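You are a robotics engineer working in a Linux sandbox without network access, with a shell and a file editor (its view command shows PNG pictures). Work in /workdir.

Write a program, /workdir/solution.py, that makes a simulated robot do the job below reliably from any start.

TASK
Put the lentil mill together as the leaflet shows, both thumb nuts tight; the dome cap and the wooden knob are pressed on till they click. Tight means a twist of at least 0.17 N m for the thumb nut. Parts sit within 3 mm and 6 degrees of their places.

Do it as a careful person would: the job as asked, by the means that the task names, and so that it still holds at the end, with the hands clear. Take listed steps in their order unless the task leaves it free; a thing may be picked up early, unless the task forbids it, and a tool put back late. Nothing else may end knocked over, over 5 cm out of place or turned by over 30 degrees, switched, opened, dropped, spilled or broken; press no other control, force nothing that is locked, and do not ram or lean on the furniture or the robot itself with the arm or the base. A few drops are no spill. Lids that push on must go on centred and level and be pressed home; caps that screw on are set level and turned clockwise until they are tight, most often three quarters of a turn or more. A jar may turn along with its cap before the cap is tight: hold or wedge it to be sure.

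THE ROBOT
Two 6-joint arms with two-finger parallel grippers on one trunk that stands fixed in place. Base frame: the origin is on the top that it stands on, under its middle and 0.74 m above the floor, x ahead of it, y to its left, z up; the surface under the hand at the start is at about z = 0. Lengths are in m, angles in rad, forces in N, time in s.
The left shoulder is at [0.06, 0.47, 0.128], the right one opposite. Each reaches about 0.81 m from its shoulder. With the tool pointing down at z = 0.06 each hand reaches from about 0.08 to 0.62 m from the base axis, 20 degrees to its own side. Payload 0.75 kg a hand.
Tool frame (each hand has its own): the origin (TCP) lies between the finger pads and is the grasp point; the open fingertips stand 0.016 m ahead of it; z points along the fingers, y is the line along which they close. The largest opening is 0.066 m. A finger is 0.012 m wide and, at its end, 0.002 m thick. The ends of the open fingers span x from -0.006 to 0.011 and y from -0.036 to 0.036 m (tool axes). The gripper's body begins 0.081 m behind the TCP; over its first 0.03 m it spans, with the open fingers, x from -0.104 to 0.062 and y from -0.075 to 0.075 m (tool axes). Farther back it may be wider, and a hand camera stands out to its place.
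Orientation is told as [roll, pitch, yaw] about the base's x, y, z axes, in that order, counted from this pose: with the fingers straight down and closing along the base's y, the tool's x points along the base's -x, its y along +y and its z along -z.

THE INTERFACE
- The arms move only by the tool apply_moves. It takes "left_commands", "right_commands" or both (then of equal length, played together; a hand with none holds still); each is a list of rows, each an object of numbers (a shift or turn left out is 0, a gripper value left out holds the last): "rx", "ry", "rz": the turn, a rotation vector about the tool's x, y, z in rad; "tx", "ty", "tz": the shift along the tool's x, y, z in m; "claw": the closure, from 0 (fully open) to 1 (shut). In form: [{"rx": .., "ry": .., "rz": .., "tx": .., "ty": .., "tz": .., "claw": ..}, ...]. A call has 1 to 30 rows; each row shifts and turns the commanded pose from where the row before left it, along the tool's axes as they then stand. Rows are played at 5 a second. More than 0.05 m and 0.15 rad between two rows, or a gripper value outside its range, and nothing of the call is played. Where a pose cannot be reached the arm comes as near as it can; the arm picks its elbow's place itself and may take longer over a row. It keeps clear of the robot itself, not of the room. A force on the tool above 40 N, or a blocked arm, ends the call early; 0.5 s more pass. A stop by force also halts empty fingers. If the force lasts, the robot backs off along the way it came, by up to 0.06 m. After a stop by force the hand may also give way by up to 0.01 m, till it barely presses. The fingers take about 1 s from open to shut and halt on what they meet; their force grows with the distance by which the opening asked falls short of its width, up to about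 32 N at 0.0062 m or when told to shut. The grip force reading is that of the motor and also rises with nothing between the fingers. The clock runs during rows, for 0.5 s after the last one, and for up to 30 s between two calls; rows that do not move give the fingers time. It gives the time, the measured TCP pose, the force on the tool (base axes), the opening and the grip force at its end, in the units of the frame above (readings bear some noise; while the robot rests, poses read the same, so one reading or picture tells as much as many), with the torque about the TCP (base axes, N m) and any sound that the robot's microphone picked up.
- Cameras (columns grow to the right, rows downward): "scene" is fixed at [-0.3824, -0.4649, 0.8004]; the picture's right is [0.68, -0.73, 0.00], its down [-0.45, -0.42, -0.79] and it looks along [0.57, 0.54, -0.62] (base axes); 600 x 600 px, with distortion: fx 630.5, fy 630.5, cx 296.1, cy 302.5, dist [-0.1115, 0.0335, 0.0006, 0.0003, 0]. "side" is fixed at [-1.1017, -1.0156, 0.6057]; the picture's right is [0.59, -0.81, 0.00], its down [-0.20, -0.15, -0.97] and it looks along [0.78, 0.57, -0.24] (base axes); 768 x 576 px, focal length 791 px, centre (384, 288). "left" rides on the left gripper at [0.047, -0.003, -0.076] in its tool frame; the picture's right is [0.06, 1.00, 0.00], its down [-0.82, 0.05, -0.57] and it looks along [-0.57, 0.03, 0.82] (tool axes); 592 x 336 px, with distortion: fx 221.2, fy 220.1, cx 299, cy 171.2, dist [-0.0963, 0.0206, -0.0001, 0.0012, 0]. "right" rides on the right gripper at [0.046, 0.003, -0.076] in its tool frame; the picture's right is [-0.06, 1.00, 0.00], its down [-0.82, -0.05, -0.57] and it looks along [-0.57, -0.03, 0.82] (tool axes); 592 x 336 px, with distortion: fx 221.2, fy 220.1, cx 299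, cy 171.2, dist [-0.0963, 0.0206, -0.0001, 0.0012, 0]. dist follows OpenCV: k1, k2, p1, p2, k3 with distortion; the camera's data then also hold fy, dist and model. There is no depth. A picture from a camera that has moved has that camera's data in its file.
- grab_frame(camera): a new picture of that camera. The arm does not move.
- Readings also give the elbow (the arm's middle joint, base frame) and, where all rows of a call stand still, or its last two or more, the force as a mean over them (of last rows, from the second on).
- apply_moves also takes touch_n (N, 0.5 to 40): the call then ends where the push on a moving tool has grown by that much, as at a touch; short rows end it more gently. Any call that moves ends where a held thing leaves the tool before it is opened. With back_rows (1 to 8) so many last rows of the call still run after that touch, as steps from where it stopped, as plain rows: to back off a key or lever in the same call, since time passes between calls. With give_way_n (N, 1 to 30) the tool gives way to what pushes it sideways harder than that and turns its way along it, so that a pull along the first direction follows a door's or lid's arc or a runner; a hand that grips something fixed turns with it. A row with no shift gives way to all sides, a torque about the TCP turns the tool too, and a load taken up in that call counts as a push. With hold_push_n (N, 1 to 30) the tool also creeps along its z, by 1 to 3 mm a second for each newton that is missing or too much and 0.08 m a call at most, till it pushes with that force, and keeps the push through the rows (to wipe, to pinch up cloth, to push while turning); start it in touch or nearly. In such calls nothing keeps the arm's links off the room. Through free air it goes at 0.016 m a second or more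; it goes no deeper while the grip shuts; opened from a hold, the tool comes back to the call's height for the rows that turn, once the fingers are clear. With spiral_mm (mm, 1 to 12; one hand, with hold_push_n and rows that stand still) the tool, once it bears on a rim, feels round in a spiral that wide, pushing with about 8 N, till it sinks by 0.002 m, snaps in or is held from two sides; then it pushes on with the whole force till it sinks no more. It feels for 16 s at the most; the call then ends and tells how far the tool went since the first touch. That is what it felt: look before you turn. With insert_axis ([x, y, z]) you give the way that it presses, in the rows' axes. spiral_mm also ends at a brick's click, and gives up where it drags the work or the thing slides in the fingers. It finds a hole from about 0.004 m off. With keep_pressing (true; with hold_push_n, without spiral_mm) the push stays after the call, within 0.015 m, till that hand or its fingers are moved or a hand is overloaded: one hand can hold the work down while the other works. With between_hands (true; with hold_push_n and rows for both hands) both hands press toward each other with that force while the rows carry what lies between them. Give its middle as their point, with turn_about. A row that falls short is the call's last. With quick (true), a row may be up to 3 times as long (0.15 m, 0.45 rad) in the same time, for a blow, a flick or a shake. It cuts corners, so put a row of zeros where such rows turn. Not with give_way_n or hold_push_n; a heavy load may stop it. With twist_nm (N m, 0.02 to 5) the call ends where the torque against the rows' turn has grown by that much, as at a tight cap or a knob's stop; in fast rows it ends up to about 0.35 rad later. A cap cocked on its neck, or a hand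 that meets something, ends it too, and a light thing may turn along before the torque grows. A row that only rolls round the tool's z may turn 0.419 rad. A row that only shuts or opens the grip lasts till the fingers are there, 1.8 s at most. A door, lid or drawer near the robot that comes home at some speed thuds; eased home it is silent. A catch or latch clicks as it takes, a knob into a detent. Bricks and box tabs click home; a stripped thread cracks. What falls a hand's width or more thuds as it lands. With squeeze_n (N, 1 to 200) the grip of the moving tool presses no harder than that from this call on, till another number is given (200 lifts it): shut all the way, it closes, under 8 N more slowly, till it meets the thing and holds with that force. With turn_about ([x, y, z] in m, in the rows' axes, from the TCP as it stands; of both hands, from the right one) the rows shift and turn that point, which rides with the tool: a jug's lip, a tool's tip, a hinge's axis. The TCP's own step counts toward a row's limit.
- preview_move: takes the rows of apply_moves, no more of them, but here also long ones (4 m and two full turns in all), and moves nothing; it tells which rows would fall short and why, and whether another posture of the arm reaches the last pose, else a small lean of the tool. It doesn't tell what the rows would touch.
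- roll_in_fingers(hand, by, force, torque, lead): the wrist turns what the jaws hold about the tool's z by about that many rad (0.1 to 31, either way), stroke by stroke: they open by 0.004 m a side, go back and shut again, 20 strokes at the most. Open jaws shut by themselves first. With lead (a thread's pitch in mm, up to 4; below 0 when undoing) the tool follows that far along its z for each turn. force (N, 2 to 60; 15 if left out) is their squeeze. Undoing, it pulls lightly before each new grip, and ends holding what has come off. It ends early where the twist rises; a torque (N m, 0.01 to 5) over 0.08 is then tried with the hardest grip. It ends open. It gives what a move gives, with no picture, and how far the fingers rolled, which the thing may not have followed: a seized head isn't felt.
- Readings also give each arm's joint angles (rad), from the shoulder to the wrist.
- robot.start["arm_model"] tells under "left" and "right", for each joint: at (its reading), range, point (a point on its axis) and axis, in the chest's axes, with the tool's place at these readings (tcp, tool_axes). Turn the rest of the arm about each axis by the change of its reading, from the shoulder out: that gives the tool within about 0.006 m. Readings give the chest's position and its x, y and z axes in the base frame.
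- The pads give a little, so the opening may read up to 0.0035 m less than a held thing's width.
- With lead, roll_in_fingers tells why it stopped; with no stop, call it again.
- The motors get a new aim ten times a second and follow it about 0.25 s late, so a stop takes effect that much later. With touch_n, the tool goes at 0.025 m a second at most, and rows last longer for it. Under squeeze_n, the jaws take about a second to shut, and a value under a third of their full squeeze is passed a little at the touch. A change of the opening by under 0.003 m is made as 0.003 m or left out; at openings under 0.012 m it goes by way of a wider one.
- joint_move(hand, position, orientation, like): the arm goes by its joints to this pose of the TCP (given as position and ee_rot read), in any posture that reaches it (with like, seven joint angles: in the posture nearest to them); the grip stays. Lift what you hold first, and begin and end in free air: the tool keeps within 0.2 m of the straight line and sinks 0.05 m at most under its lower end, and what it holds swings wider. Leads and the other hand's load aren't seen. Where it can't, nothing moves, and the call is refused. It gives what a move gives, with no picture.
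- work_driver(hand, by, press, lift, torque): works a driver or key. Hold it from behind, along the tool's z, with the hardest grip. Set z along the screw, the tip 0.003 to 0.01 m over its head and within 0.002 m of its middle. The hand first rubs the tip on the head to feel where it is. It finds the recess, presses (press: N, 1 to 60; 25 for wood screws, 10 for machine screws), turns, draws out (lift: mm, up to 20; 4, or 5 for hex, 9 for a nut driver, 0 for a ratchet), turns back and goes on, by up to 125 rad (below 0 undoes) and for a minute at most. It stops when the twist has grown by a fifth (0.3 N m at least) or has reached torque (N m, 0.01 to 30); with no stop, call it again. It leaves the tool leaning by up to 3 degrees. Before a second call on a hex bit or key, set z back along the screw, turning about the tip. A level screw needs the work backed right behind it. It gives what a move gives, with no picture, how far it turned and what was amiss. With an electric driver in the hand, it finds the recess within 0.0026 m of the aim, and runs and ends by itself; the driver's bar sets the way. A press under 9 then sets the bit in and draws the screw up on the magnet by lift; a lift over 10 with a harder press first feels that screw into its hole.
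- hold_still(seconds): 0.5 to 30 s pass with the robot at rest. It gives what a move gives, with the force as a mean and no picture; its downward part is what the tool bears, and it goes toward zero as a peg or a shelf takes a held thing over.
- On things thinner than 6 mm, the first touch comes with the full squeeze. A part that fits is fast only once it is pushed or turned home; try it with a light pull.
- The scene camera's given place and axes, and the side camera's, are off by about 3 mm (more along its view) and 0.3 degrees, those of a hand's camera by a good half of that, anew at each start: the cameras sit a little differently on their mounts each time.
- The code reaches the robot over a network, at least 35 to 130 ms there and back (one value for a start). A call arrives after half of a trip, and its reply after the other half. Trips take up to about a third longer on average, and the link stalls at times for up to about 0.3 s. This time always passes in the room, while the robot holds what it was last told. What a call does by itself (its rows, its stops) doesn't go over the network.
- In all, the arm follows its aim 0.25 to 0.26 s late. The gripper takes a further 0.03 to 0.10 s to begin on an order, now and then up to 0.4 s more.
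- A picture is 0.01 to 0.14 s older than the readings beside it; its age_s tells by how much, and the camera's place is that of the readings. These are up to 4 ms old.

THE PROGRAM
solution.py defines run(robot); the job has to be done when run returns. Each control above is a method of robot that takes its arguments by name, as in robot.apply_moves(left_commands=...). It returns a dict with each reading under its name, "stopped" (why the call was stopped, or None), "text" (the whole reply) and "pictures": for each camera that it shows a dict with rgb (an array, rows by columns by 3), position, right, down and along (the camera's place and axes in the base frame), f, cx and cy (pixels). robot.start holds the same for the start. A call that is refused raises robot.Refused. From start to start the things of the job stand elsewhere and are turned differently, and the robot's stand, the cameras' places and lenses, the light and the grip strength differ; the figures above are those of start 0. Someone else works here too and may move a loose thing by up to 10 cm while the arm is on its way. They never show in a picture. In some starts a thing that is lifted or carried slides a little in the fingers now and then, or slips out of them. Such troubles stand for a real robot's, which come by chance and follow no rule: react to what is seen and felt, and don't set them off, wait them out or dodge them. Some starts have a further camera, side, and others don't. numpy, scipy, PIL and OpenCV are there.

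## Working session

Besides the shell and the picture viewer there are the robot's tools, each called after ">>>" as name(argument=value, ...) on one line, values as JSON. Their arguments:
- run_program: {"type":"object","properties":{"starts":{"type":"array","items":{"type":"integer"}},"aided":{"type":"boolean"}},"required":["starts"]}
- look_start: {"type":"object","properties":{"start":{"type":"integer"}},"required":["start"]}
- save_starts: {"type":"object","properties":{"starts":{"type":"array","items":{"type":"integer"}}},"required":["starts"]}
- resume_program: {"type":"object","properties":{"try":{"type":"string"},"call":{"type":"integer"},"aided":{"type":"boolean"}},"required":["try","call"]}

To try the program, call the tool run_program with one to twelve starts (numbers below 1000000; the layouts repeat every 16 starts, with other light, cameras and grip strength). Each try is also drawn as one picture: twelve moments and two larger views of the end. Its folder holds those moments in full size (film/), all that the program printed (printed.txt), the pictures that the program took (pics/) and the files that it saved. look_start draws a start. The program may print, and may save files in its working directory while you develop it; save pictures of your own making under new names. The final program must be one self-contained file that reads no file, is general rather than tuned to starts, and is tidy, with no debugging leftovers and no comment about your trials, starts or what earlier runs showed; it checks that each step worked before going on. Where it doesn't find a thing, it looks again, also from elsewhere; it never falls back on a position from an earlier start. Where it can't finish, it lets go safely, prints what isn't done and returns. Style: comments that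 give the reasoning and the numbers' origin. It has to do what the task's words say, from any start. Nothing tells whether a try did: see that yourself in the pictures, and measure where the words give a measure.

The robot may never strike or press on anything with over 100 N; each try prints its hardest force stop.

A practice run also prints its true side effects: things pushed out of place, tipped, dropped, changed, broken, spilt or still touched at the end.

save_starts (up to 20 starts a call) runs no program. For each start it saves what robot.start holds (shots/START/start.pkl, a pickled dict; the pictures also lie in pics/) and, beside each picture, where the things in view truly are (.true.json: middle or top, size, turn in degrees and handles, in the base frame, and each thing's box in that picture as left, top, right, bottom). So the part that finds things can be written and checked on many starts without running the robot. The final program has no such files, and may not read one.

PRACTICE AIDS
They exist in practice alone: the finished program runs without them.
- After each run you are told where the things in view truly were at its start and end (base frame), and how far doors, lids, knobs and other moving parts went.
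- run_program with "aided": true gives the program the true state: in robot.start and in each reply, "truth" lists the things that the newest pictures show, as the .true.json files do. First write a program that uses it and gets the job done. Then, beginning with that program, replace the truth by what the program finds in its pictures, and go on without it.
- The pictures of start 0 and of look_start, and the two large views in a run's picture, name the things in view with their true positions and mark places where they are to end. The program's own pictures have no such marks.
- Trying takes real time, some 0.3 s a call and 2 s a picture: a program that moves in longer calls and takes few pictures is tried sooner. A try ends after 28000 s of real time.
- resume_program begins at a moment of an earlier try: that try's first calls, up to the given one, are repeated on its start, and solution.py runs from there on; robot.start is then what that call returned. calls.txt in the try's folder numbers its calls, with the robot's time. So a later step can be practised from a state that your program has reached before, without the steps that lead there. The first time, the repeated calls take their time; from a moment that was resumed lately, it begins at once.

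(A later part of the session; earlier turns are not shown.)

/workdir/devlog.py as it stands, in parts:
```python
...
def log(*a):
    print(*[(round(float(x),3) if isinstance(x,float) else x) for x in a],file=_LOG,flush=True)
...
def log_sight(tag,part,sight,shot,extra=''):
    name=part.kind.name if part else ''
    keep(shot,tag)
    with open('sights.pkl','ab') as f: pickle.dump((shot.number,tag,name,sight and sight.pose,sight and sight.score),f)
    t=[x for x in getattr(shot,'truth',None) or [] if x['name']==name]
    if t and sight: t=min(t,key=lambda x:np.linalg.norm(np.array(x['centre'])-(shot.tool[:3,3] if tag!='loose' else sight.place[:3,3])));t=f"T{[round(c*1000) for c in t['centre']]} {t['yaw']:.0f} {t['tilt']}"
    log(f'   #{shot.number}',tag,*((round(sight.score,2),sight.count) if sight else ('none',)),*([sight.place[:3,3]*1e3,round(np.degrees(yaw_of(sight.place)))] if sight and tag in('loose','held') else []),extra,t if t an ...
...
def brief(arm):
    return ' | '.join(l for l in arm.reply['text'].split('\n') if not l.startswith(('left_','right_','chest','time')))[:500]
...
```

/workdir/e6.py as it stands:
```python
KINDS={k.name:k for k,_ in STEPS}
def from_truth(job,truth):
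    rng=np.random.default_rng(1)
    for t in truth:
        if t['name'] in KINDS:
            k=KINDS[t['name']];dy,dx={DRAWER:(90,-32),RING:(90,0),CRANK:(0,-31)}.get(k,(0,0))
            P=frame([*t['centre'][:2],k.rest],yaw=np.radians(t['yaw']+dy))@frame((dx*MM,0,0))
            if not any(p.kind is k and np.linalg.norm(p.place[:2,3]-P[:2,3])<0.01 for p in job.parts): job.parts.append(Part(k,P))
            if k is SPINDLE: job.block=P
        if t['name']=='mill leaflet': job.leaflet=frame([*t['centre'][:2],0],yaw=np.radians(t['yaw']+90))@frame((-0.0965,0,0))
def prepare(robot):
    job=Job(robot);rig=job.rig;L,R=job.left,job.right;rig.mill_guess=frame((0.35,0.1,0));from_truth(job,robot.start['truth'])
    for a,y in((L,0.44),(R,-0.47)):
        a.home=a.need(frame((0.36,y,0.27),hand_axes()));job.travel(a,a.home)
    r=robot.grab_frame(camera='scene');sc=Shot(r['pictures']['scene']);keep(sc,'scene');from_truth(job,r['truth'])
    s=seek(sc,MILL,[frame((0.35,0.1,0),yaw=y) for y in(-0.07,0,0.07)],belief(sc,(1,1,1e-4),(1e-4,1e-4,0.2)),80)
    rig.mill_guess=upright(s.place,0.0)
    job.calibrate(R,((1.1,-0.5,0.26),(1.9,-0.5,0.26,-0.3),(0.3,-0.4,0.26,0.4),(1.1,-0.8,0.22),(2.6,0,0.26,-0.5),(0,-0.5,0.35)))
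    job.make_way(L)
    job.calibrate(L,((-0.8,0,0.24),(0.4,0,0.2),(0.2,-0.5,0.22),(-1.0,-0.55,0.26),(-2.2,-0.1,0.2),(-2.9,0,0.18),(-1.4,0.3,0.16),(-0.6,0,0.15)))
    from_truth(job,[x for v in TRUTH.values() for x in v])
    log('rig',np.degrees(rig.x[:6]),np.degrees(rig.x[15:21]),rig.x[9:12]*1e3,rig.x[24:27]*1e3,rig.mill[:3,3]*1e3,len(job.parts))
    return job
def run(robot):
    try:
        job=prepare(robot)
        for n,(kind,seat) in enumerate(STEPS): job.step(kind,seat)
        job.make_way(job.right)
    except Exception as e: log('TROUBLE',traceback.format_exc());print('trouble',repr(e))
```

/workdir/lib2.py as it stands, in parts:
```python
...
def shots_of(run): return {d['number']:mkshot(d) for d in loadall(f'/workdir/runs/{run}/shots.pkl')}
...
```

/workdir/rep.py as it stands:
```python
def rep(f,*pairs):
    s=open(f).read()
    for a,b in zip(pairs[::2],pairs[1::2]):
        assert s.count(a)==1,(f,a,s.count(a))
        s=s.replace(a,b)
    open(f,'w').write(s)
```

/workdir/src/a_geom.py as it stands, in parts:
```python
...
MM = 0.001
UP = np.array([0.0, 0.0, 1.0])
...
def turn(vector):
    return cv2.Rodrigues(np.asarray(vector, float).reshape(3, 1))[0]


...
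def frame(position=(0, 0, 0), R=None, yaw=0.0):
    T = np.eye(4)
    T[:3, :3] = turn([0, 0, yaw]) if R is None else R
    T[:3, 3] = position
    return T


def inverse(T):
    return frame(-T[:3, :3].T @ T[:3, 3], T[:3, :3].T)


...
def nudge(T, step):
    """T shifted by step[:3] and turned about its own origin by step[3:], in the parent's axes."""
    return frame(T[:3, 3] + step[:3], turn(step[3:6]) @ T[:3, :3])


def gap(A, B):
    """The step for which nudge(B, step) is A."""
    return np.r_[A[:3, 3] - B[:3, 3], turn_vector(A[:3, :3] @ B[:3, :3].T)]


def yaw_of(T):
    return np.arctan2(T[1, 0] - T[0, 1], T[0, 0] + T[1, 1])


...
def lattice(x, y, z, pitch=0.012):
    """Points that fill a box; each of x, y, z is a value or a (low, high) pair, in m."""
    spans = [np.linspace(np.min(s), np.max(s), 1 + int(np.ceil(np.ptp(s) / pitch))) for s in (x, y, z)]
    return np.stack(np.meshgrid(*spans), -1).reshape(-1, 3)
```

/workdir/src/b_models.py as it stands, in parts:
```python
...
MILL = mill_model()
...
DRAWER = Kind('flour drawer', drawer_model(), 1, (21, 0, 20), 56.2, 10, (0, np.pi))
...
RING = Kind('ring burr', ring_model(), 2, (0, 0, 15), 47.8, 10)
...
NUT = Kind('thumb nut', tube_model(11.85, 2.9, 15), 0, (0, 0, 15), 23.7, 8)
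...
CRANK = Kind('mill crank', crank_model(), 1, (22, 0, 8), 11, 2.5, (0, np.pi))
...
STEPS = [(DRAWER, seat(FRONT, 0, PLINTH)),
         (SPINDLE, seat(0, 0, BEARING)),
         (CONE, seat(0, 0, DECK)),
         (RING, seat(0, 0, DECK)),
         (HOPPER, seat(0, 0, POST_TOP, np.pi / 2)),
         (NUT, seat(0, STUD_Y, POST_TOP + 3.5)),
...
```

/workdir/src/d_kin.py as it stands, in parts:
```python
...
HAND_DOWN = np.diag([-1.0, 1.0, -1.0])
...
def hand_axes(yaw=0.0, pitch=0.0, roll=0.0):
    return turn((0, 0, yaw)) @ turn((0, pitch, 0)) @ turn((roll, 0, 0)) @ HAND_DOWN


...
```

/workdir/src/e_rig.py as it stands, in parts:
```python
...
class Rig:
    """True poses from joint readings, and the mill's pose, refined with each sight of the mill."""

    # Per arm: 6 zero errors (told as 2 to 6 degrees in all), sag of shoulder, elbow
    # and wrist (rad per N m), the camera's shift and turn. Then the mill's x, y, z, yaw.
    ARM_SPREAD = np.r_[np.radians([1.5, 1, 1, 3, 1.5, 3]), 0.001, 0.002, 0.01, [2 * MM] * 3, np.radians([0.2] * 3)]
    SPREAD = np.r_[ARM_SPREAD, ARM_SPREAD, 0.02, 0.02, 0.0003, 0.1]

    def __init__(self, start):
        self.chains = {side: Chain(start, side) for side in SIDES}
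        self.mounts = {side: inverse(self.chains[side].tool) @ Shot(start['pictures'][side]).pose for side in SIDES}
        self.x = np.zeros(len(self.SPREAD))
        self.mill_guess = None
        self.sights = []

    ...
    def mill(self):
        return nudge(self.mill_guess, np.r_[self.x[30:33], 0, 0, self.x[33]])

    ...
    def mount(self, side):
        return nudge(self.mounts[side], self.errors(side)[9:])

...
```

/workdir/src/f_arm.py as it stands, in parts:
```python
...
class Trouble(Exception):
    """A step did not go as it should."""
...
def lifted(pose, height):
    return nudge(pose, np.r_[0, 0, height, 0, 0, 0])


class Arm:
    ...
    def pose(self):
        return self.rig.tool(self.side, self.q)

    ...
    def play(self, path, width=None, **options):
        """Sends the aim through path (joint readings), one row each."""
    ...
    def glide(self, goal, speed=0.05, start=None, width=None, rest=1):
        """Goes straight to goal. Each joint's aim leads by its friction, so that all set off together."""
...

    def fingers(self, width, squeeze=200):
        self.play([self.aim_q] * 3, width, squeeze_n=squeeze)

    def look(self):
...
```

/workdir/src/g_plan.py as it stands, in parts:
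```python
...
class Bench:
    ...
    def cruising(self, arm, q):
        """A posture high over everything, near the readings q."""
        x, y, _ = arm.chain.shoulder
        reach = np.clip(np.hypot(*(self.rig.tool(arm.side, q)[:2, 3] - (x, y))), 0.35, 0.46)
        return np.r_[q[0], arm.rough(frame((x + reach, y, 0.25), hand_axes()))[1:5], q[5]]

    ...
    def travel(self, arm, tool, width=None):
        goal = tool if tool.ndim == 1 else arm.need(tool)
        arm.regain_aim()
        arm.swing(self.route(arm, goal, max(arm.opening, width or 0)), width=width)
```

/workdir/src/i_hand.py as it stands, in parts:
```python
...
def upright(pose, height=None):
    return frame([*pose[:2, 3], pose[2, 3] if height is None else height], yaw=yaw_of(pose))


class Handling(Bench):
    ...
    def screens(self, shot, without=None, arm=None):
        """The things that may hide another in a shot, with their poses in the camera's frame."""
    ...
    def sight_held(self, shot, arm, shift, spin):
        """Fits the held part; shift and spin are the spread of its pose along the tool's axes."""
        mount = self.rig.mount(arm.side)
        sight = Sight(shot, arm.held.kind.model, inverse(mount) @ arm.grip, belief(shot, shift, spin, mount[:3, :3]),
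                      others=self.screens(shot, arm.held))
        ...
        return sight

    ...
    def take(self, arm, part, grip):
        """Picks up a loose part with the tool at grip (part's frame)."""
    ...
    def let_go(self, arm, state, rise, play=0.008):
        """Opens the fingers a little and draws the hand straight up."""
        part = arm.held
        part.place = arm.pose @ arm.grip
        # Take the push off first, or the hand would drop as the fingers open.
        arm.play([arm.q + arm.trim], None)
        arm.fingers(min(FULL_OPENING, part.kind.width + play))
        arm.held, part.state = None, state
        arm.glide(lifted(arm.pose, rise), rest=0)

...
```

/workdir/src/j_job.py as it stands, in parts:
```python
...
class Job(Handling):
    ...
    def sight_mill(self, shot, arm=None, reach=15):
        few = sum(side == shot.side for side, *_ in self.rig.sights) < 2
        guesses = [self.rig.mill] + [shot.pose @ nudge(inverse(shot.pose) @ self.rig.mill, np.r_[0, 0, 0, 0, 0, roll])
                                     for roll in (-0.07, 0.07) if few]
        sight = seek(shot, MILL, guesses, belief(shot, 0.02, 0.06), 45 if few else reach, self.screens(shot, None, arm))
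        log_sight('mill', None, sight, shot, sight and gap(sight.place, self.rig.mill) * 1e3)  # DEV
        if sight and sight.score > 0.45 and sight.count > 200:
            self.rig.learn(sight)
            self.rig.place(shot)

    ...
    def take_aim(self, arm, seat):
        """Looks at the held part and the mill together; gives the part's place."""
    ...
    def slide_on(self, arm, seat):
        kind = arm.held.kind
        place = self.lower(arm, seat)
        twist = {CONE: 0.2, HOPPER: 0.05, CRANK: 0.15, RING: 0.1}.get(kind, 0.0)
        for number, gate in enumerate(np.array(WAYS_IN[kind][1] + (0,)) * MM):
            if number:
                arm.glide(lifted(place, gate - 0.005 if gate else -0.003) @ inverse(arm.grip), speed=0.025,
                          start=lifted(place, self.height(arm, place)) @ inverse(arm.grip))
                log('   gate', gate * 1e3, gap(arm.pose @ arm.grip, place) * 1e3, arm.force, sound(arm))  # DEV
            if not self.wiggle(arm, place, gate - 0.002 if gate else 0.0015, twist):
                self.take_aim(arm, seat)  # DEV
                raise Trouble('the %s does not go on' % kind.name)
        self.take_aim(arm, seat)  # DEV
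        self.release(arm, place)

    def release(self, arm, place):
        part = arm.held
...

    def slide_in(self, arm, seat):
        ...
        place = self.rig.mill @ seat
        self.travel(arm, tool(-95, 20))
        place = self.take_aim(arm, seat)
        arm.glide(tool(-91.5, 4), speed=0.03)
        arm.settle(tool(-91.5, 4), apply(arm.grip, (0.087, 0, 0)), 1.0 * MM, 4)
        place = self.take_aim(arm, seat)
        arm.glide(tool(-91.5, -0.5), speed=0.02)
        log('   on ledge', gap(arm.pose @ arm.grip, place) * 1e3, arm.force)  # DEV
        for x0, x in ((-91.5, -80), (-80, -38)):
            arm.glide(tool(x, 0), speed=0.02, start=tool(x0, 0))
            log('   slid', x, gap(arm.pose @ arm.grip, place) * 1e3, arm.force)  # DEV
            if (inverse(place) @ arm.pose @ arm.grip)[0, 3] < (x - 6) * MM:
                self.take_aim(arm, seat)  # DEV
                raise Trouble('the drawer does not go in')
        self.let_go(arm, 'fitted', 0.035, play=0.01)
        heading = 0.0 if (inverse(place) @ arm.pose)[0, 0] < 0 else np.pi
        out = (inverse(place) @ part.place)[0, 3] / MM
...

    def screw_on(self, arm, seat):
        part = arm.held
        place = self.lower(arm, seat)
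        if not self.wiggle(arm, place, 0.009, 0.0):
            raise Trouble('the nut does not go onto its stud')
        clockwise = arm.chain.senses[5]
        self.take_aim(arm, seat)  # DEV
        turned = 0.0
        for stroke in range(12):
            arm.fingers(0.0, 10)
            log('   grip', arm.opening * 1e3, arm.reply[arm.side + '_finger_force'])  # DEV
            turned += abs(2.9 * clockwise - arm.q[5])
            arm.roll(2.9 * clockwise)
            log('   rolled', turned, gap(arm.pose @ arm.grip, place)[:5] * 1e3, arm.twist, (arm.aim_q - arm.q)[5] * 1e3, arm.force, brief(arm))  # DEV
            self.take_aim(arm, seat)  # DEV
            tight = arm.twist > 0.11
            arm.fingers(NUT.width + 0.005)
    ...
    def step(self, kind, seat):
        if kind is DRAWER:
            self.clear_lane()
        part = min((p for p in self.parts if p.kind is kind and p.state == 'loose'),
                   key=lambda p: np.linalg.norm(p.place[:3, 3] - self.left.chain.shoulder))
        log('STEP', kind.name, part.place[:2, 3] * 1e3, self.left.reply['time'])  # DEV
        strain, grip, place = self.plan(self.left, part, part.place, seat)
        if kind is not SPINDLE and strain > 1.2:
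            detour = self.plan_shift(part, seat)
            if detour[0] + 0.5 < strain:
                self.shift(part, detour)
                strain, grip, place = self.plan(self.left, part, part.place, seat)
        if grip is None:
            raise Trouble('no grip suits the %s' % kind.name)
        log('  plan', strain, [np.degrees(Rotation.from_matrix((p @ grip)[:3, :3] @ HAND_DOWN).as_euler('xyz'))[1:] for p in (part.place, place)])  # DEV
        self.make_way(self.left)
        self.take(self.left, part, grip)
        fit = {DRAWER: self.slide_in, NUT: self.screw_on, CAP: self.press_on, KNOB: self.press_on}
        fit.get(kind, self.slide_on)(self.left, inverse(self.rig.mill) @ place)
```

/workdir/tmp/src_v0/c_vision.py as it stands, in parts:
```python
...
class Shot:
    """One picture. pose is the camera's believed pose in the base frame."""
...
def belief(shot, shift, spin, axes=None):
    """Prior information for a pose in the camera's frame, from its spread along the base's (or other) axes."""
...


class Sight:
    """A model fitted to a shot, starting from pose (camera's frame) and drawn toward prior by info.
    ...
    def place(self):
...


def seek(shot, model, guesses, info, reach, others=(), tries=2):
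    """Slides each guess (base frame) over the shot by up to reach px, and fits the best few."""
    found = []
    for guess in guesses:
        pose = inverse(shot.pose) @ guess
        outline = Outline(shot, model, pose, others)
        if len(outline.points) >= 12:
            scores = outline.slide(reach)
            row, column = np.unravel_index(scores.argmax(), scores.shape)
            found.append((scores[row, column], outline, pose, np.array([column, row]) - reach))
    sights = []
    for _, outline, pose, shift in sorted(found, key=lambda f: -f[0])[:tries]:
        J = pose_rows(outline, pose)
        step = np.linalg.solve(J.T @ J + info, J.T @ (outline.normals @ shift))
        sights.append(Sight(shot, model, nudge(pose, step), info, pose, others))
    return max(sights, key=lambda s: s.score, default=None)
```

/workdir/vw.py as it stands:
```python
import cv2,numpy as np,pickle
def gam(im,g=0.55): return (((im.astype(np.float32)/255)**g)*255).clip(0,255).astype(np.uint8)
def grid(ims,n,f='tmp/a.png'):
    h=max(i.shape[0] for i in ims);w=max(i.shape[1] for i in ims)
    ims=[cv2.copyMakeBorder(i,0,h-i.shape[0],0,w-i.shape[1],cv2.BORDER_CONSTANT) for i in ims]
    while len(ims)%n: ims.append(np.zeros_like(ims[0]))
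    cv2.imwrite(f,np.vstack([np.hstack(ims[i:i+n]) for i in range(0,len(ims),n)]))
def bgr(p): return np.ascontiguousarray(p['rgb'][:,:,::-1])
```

View /workdir/tmp/a.png

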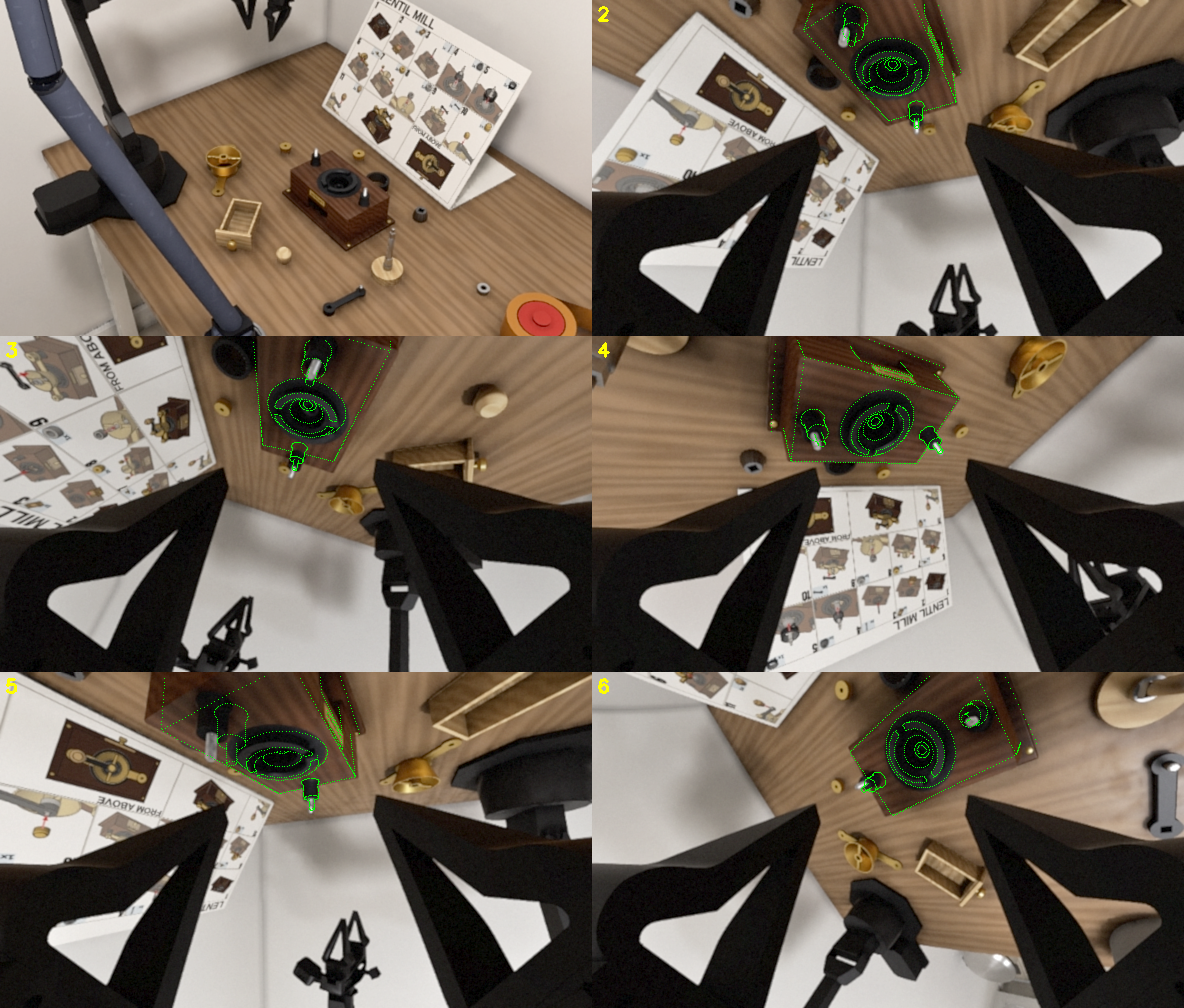

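```bash
cd /workdir && export OPENBLAS_NUM_THREADS=1 && python - <<'E'
from rep import rep
rep('src/c_vision.py',"def seek(shot, model, guesses, info, reach, others=(), tries=2):","def seek(shot, model, guesses, info, reach, others=(), tries=2, reaches=(4, 3, 2, 2)):",
"sights.append(Sight(shot, model, nudge(pose, step), info, pose, others))","sights.append(Sight(shot, model, nudge(pose, step), info, pose, others, reaches))")
E
cat > t6.py <<'E'
from lib2 import *
import time
np.set_printoptions(precision=1)
def scene_mill(sc):
    G=[frame(p,yaw=y) for p in lattice((0.28,0.42),(-0.02,0.26),0,0.05) for y in(-0.1,0,0.1)]
    return seek(sc,MILL,G,belief(sc,(1,1,1e-4),(1e-4,1e-4,0.2)),22,tries=6,reaches=(6,4,3,2,2))
for n in range(16):
    s=pickle.load(open(f'shots/{n}/start.pkl','rb'));t=time.time();m=scene_mill(Shot(s['pictures']['scene']));print(n,round(m.score,2),m.place[:3,3]*1e3,round(np.degrees(yaw_of(m.place)),1),end='; ')
print(time.time()-t)
for run in ('012_start8','012_start5','011_start15','008_start0','008_start8'):
    S=shots_of(run);m=scene_mill(S[1]);M=upright(m.place,0.0);print(run,m.score,M[:3,3]*1e3)
    for n in (2,3,4,5,6,7):
        s=S[n];t=time.time();P=inverse(s.pose)@M
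        G=[s.pose@nudge(P,np.r_[P[:3,3]*k,0,0,r]) for r in(-0.12,-0.06,0,0.06,0.12) for k in(-0.05,0,0.05)]
        f=seek(s,MILL,G,belief(s,0.02,0.06),45,tries=4,reaches=(8,6,4,3,2,2))
        print('  ',n,s.side,round(f.score,2),gap(f.place,M)*1e3,round(time.time()-t,2))
E
python t6.py
```

```text
0 0.7 [345.4 122.4  -0. ] -0.2; 1 0.66 [349.2  72.4   0. ] -0.3; 2 0.57 [340.5  62.   -0. ] 0.1; 3 0.69 [345.8  71.5  -0. ] 0.3; 4 0.66 [349.   80.3   0. ] 0.1; 5 0.71 [346.4  73.   -0. ] 0.1; 6 0.59 [344.3  64.9  -0. ] 0.0; 7 0.63 [335.5  74.6   0. ] 0.5; 8 0.65 [346.8 179.4   0. ] -0.1; 9 0.64 [347.7  68.   -0. ] 0.2; 10 0.63 [356.5  76.9   0. ] -0.5; 11 0.65 [350.7  70.3   0. ] -0.1; 12 0.63 [346.3  70.   -0. ] 0.3; 13 0.52 [343.3  64.5  -0. ] -0.2; 14 0.66 [345.3 127.4  -0. ] 0.1; 15 0.67 [349.2  65.8  -0. ] -0.3; 0.5580246448516846
012_start8 0.6478773902386966 [346.8 179.4   0. ]
   2 right 0.52 [ -5.6 -28.2  -6.9 -36.6  54.7 -21.5] 0.23
   3 right 0.61 [ -7.6 -25.   -4.1 -31.5  60.7 -11.3] 0.21
   4 right 0.57 [ -4.2 -28.6  -8.3 -37.2  55.3 -23.3] 0.24
   5 right 0.62 [  4.  -28.1 -10.3 -37.7  54.5 -40.3] 0.24
   6 right 0.59 [ -7.8 -27.7  -4.6 -36.   53.9 -15.9] 0.22
   7 left 0.8 [  2.7 -16.8  -0.2  -7.7 -42.8 -86.9] 0.22
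012_start5 0.7064362421561933 [346.4  73.1   0. ]
   2 right 0.51 [ 11.4  -7.2  -6.8 -45.8 -58.7  38.7] 0.23
   3 right 0.59 [-2.   6.1  1.8 -0.5 -5.1 -1. ] 0.21
   4 right 0.51 [ -2.7   5.9  -0.3   4.3   1.3 -17.2] 0.23
   5 right 0.55 [-4.8  5.3  0.6  2.2  1.8 -7.6] 0.23
   6 right 0.48 [-4.5  3.9  0.5 -2.4 -1.2  0.2] 0.22
   7 left 0.73 [  5.3  -7.9  -0.6   1.7 -46.7 -17.5] 0.23
011_start15 0.6656972437494438 [349.2  65.8   0. ]
   2 right 0.56 [  4.7  -3.4  -6.9 -43.6 -43.2  51. ] 0.24
   3 right 0.59 [-2.5  9.5  1.2  6.5 -2.4 12.9] 0.22
   4 right 0.53 [-1.3  7.2 -0.4  0.7 -0.8 -3.5] 0.25
   5 right 0.52 [-2.   7.   0.3  2.4  2.  -6.5] 0.24
   6 right 0.55 [-1.3  5.8  0.8 -2.4 -3.  -0.3] 0.23
   7 left 0.76 [ -0.9  13.    1.   30.5 -14.3 -66.3] 0.23
008_start0 0.6986290651552183 [345.4 122.4   0. ]
   2 right 0.56 [-1.6  3.9  2.5 10.2 -2.2 20.4] 0.24
   3 right 0.57 [-0.6 -0.1  0.9  2.5 -4.2 14.4] 0.22
   4 right 0.53 [ 0.5 -1.6  0.3  2.7 -2.7  0.6] 0.24
   5 right 0.6 [-0.8 -2.3  0.3  2.4  2.7 -3.3] 0.23
   6 right 0.5 [-0.8 -3.4  0.9 -2.  -1.   1. ] 0.23
   7 left 0.78 [  4.6  -1.4  -1.   21.4 -30.3 -29.8] 0.22
008_start8 0.6474920025825174 [346.8 179.4   0. ]
   2 right 0.54 [ -4.9 -26.9  -5.9 -34.2  52.8 -21.4] 0.24
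   3 right 0.59 [ -6.4 -24.4  -4.3 -29.6  59.9 -12.9] 0.21
   4 right 0.57 [ -3.4 -28.5  -8.3 -37.   54.9 -23.4] 0.24
   5 right 0.6 [  4.7 -27.1 -10.3 -35.   52.8 -39.5] 0.24
   6 right 0.59 [ -6.8 -27.4  -4.5 -33.9  52.9 -16. ] 0.23
   7 left 0.8 [  1.8 -17.1  -0.5 -10.2 -41.6 -88. ] 0.22
```

```bash
cd /workdir && export OPENBLAS_NUM_THREADS=1 && python - <<'E'
from rep import rep
s=open('src/j_job.py').read()
a=s.index("        few = sum(");b=s.index("        log_sight('mill'")
s=s[:a]+'''        if sum(side == shot.side for side, *_ in self.rig.sights) < 2:
            # An arm's first sights may be off by 6 degrees and 30 mm: try other rolls and distances, too.
            pose = inverse(shot.pose) @ self.rig.mill
            guesses = [shot.pose @ nudge(pose, np.r_[pose[:3, 3] * farther, 0, 0, roll])
                       for roll in np.linspace(-0.12, 0.12, 5) for farther in (-0.05, 0, 0.05)]
            reach = 45
        else:
            guesses = [self.rig.mill]
        sight = seek(shot, MILL, guesses, belief(shot, 0.02, 0.06), reach, self.screens(shot, None, arm), 4, WIDE)
'''+s[b:]
a=s.index("        for x0, x in ((-91.5, -80)");b=s.index("    def screw_on")
s=s[:a]+'''        self.feed(arm, place, -0.036)
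        self.let_go(arm, 'fitted', 0.035, play=0.01)
        heading = 0.0 if (inverse(place) @ arm.pose)[0, 0] < 0 else np.pi
        part.place = place @ frame(((inverse(place) @ part.place)[0, 3], 0, 0))
        on_knob = part.place @ frame((-0.021, 0, 0.028), hand_axes(heading)) @ frame((-0.002, 0, 0))
        arm.glide(lifted(on_knob, 0.03), width=0.03)
        arm.glide(on_knob)
        arm.fingers(0.0)
        log('   on knob', gap(arm.pose, on_knob) * 1e3, arm.opening * 1e3)  # DEV
        shot = arm.look()
        arm.held, arm.grip, part.state = part, inverse(shot.tool) @ part.place, 'held'
        arm.grip = self.rig.mount(arm.side) @ self.sight_held(shot, arm, (0.003, 0.002, 0.0007), 0.01).pose
        self.feed(arm, place, 0.0)
        self.take_aim(arm, seat)  # DEV
        arm.relax()
        arm.fingers(0.027)
        arm.held, part.state, part.place = None, 'fitted', place
        arm.glide(nudge(arm.pose, np.r_[-0.008 * place[:3, 0] + 0.07 * UP, 0, 0, 0]))

    def feed(self, arm, place, end):
        """Slides the held drawer on to end, step by step, and steers it back to the middle of its opening."""
        steer, jams = np.zeros(3), 0
        at = (inverse(place) @ arm.pose @ arm.grip)[:3, 3]

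        def tool(x):
            return place @ frame(steer + (x, 0, 0.0005), turn((0, 0.005, 0))) @ inverse(arm.grip)

        while jams < 6:
            last = end - at[0] < 0.016
            goal = end + (0.007 if end == 0 else 0.001) if last else at[0] + 0.013
            arm.glide(tool(goal), speed=0.025, start=tool(at[0]))
            before, at = at, (inverse(place) @ arm.pose @ arm.grip)[:3, 3]
            log('   fed', goal * 1e3, at * 1e3, steer * 1e3, arm.force)  # DEV
            if last and at[0] > end - (0.0015 if end == 0 else 0.004):
                return
            steer[1:] = np.clip(steer[1:] - 0.6 * (at[1:] - (0, 0.0005)), -0.003, 0.003)
            if last or at[0] - before[0] < 0.005:
                jams += 1
                steer[1:] += 0.0015 * np.array([np.cos(jams * 2.4), np.sin(jams * 2.4)]) * (jams > 1)
                arm.glide(tool(at[0] - 0.005), speed=0.025, start=tool(at[0]))
                at = (inverse(place) @ arm.pose @ arm.grip)[:3, 3]
        raise Trouble('the drawer does not go in')

'''+s[b:]
a=s.index("        turned = 0.0\n");b=s.index("        self.take_aim(arm, seat)  # DEV\n        self.release(arm, place)\n\n    def press_on")
s=s[:a]+'''        turned, idle = 0.0, []
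        for stroke in range(12):
            arm.fingers(0.0, 10)
            turned += abs(2.9 * clockwise - arm.q[5])
            arm.roll(2.9 * clockwise)
            twist = arm.twist
            log('   rolled', turned, gap(arm.pose @ arm.grip, place)[:5] * 1e3, arm.twist, (arm.aim_q - arm.q)[5] * 1e3, arm.force, brief(arm))  # DEV
            self.take_aim(arm, seat)  # DEV
            arm.fingers(NUT.width + 0.005)
            arm.roll(-2.9 * clockwise)
            idle.append(-arm.twist)
            log('   back', arm.twist, (arm.aim_q - arm.q)[5] * 1e3)  # DEV
            if twist > np.median(idle) + 0.1:
                break
            goal = lifted(place, max(0.0, 0.0065 - 0.001 * turned / 2 / np.pi)) @ inverse(arm.grip)
            arm.glide(frame(goal[:3, 3], hand_axes(yaw_of(arm.pose @ frame(R=HAND_DOWN)))))
        arm.fingers(0.0)
        for k in range(22):
            arm.roll(arm.aim_q[5] + 0.025 * clockwise)
            log('   tighten', arm.twist, arm.q[5] * 1e3, (arm.aim_q - arm.q)[5] * 1e3, brief(arm).split('left joints')[0])  # DEV
            if arm.twist > (0.42 if place[1, 3] > self.rig.mill[1, 3] else 0.9):
                break
'''+s[b:]
s=s.replace("""        self.take(self.left, part, grip)
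        fit =""","""        self.take(self.left, part, grip)
        fit =""")
open('src/j_job.py','w').write(s)
rep('src/c_vision.py',"def seek(","WIDE = (8, 6, 4, 3, 2, 2)   # px; for a large thing whose size in the picture is unsure\n\n\ndef seek(")
rep('src/e_rig.py',"0.02, 0.02, 0.0003, 0.1]","0.006, 0.006, 0.0003, 0.01]")
rep('src/f_arm.py',"    def fingers(self","""    def relax(self):
        \"\"\"Takes any push off, so that the hand stays where it is when the fingers open.\"\"\"
        self.play([self.q + self.trim])

    def fingers(self""")
rep('src/i_hand.py',"""        # Take the push off first, or the hand would drop as the fingers open.
        arm.play([arm.q + arm.trim], None)
""","        arm.relax()\n")
rep('e6.py',"""seek(sc,MILL,[frame((0.35,0.1,0),yaw=y) for y in(-0.07,0,0.07)],belief(sc,(1,1,1e-4),(1e-4,1e-4,0.2)),80)""",
"""seek(sc,MILL,[frame(p,yaw=y) for p in lattice((0.28,0.42),(-0.02,0.26),0,0.05) for y in(-0.1,0,0.1)],belief(sc,(1,1,1e-4),(1e-4,1e-4,0.2)),22,(),6,WIDE)""",
"for n,(kind,seat) in enumerate(STEPS): job.step(kind,seat)","""for n,(kind,seat) in enumerate(STEPS):
            try: job.step(kind,seat)
            except Trouble as e:
                if 'not where' not in str(e): raise
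                log('MOVED',e);a=job.left if job.left.reply['time']>job.right.reply['time'] else job.right
                job.travel(a,job.cruising(a,a.q));T=a.look().truth+robot.grab_frame(camera='scene')['truth']
                for p in job.parts:
                    c=[t for t in T if t['name']==p.kind.name]
                    if p.state=='loose' and c:
                        if p.kind is NUT: c=[t for t in c if t['centre'][2]<0.05 and not any(o is not p and o.kind is NUT and np.linalg.norm(o.place[:2,3]-t['centre'][:2])<0.015 for o in job.parts)]
                        if c: p.place=place_of(c[0])
                job.step(kind,seat)""",
"def from_truth(","""def place_of(t):
    k=KINDS[t['name']];dy,dx={DRAWER:(90,-32),RING:(90,0),CRANK:(0,-31)}.get(k,(0,0))
    return frame([*t['centre'][:2],k.rest],yaw=np.radians(t['yaw']+dy))@frame((dx*MM,0,0))
def from_truth(""")
E
./build.sh e6.py
```

```text
(no output)
```

>>> run_program(starts=[5,8], aided=true)

```text
start 5: the program ran to its end; ended at 61 s after 30 calls; force stops 0; side effects: none; picture: runs/013_start5/film.png
truly, at the start (base frame, m): flour drawer middle [0.187, 0.189, 0.019], turned -106.0 degrees; spindle middle [0.404, -0.115, 0.059], turned -63.0 degrees; cone burr middle [0.438, 0.117, 0.01], turned 85.0 degrees; ring burr middle [0.097, 0.025, 0.01], turned -84.0 degrees; hopper middle [0.338, 0.375, 0.018], turned -124.0 degrees; spacer collar middle [0.249, -0.02, 0.005], turned 177.0 degrees; mill crank middle [0.293, -0.204, 0.013], turned 92.0 degrees; thumb nut middle [0.288, 0.225, 0.008], turned 163.0 degrees; thumb nut middle [0.195, -0.012, 0.008], turned -151.0 degrees; dome cap middle [0.527, -0.212, 0.007], turned 142.0 degrees; wooden knob middle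 [0.357, -0.213, 0.015], turned -6.0 degrees; spindle block middle [0.404, -0.115, 0.009], turned -63.0 degrees; red tape gun middle [0.364, -0.365, 0.029], turned 0.0 degrees; mill leaflet middle [0.62, 0.122, 0.133], turned -89.0 degrees; mung bean box middle [0.308, -0.491, 0.02], turned -88.0 degrees; wheat box middle [0.382, -0.491, 0.02], turned -92.0 degrees
truly, at the end (base frame, m): flour drawer middle [0.187, 0.189, 0.019], turned -106.0 degrees; spindle middle [0.404, -0.115, 0.059], turned -63.0 degrees; cone burr middle [0.438, 0.117, 0.01], turned 85.0 degrees; ring burr middle [0.097, 0.025, 0.01], turned -84.0 degrees; hopper middle [0.338, 0.375, 0.018], turned -124.0 degrees; spacer collar middle [0.249, -0.02, 0.005], turned 177.0 degrees; mill crank middle [0.293, -0.204, 0.013], turned 92.0 degrees; thumb nut middle [0.288, 0.225, 0.008], turned 163.0 degrees; thumb nut middle [0.195, -0.012, 0.008], turned -151.0 degrees; dome cap middle [0.527, -0.212, 0.007], turned 142.0 degrees; wooden knob middle [0.357, -0.213, 0.015], turned -6.0 degrees; wheat box middle [0.382, -0.491, 0.02], turned -92.0 degrees; mung bean box middle [0.308, -0.491, 0.02], turned -88.0 degrees; red tape gun middle [0.364, -0.365, 0.029], turned 0.0 degrees; cress seed box middle [0.456, -0.491, 0.02], turned -94.0 degrees; red pepper tin middle [0.232, -0.491, 0.02], turned -90.0 degrees
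trouble Trouble('a pose is out of reach')

start 8: the program ran to its end; ended at 174 s after 103 calls; force stops 0; side effects: spindle is still touched; picture: runs/013_start8/film.png
truly, at the start (base frame, m): flour drawer middle [0.158, 0.227, 0.019], turned -49.0 degrees; spindle middle [0.307, -0.009, 0.059], turned -108.0 degrees; cone burr middle [0.454, 0.055, 0.01], turned -156.0 degrees; ring burr middle [0.449, 0.17, 0.01], turned 155.0 degrees; hopper middle [0.231, 0.397, 0.018], turned -133.0 degrees; spacer collar middle [0.412, -0.138, 0.005], turned -126.0 degrees; mill crank middle [0.207, -0.014, 0.013], turned -5.0 degrees; thumb nut middle [0.37, 0.372, 0.008], turned -115.0 degrees; thumb nut middle [0.478, 0.26, 0.008], turned -65.0 degrees; dome cap middle [0.206, -0.118, 0.007], turned -128.0 degrees; wooden knob middle [0.181, 0.122, 0.015], turned -169.0 degrees; mung bean box middle [0.308, -0.391, 0.02], turned -88.0 degrees; red pepper tin middle [0.232, -0.391, 0.02], turned -90.0 degrees; brown carton left bottom flap middle [0.258, -0.545, 0.011], turned to 0.0 degrees (shut 90.0, open 0.0); wheat box middle [0.382, -0.391, 0.02], turned -92.0 degrees; brown carton left wall middle [0.35, -0.545, 0.011], turned to 2.0 degrees (shut 90.0, open 0.0)
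truly, at the end (base frame, m): flour drawer middle [0.326, 0.17, 0.027], turned -91.0 degrees; spindle middle [0.345, 0.167, 0.11], turned -180.0 degrees; cone burr middle [0.454, 0.055, 0.01], turned -156.0 degrees; ring burr middle [0.449, 0.17, 0.01], turned 155.0 degrees; hopper middle [0.231, 0.397, 0.018], turned -133.0 degrees; spacer collar middle [0.412, -0.138, 0.005], turned -126.0 degrees; mill crank middle [0.207, -0.014, 0.013], turned -5.0 degrees; thumb nut middle [0.37, 0.372, 0.008], turned -115.0 degrees; thumb nut middle [0.478, 0.26, 0.008], turned -65.0 degrees; dome cap middle [0.206, -0.118, 0.007], turned -128.0 degrees; wooden knob middle [0.219, 0.057, 0.015], turned 150.0 degrees; spindle block middle [0.306, -0.006, 0.009], turned -108.0 degrees; wheat box middle [0.382, -0.391, 0.02], turned -92.0 degrees; mung bean box middle [0.308, -0.391, 0.02], turned -88.0 degrees; brown carton left wall middle [0.35, -0.545, 0.011], turned to 2.0 degrees (shut 90.0, open 0.0); cress seed box middle [0.456, -0.391, 0.02], turned -94.0 degrees
truly, parts that move: brown carton left bottom flap turns from 90 (shut) to 0 (open) degrees: 0 at the start, 0 to 0 on the way, 0 at the end; brown carton left wall turns from 90 (shut) to 0 (open) degrees: 2 at the start, 2 to 2 on the way, 2 at the end; brown carton left top flap turns from 90 (shut) to 0 (open) degrees: 0 at the start, 0 to 0 on the way, 0 at the end
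trouble Trouble('the spindle does not go on')
```

```bash
cd /workdir; ls; wc -l src/*.py e6.py; cat build.sh show.sh
```

```text
bias.py
big.py
build.sh
dev.py
devlog.py
droop.py
e1.py
e2.py
e3.py
e4.py
e5.py
e6.py
e7.py
fing1.py
fr1.py
fr2.py
k_fit.py
kin0.py
lib0.py
lib1.py
lib2.py
m_fit.py
m_fit2.py
m_try.py
mill_all.py
mill_xy.py
noise.py
pics
pm.py
rep.py
runs
shots
show.sh
sim.py
solution.py
src
start0
t1.py
t2.py
t3.py
t4.py
t5.py
t6.py
tab.py
tmp
vw.py
  249 src/a_geom.py
  145 src/b_models.py
  193 src/c_vision.py
   82 src/d_kin.py
   84 src/e_rig.py
  197 src/f_arm.py
  157 src/g_plan.py
  121 src/i_hand.py
  346 src/j_job.py
   44 e6.py
 1618 total
#!/bin/sh
cat src/[a-y]_*.py devlog.py $1 > solution.py
#!/bin/sh
# show.sh run from-pattern
sed -n "/${2:-STEP}/,\$p" runs/$1/dev.txt | grep -v '^ *~*\^*~*$' | sed 's/  */ /g; s/\[ /[/g; s/| left joints allow.*//; s/left joints allow.*//' | cut -c1-${3:-170}
```

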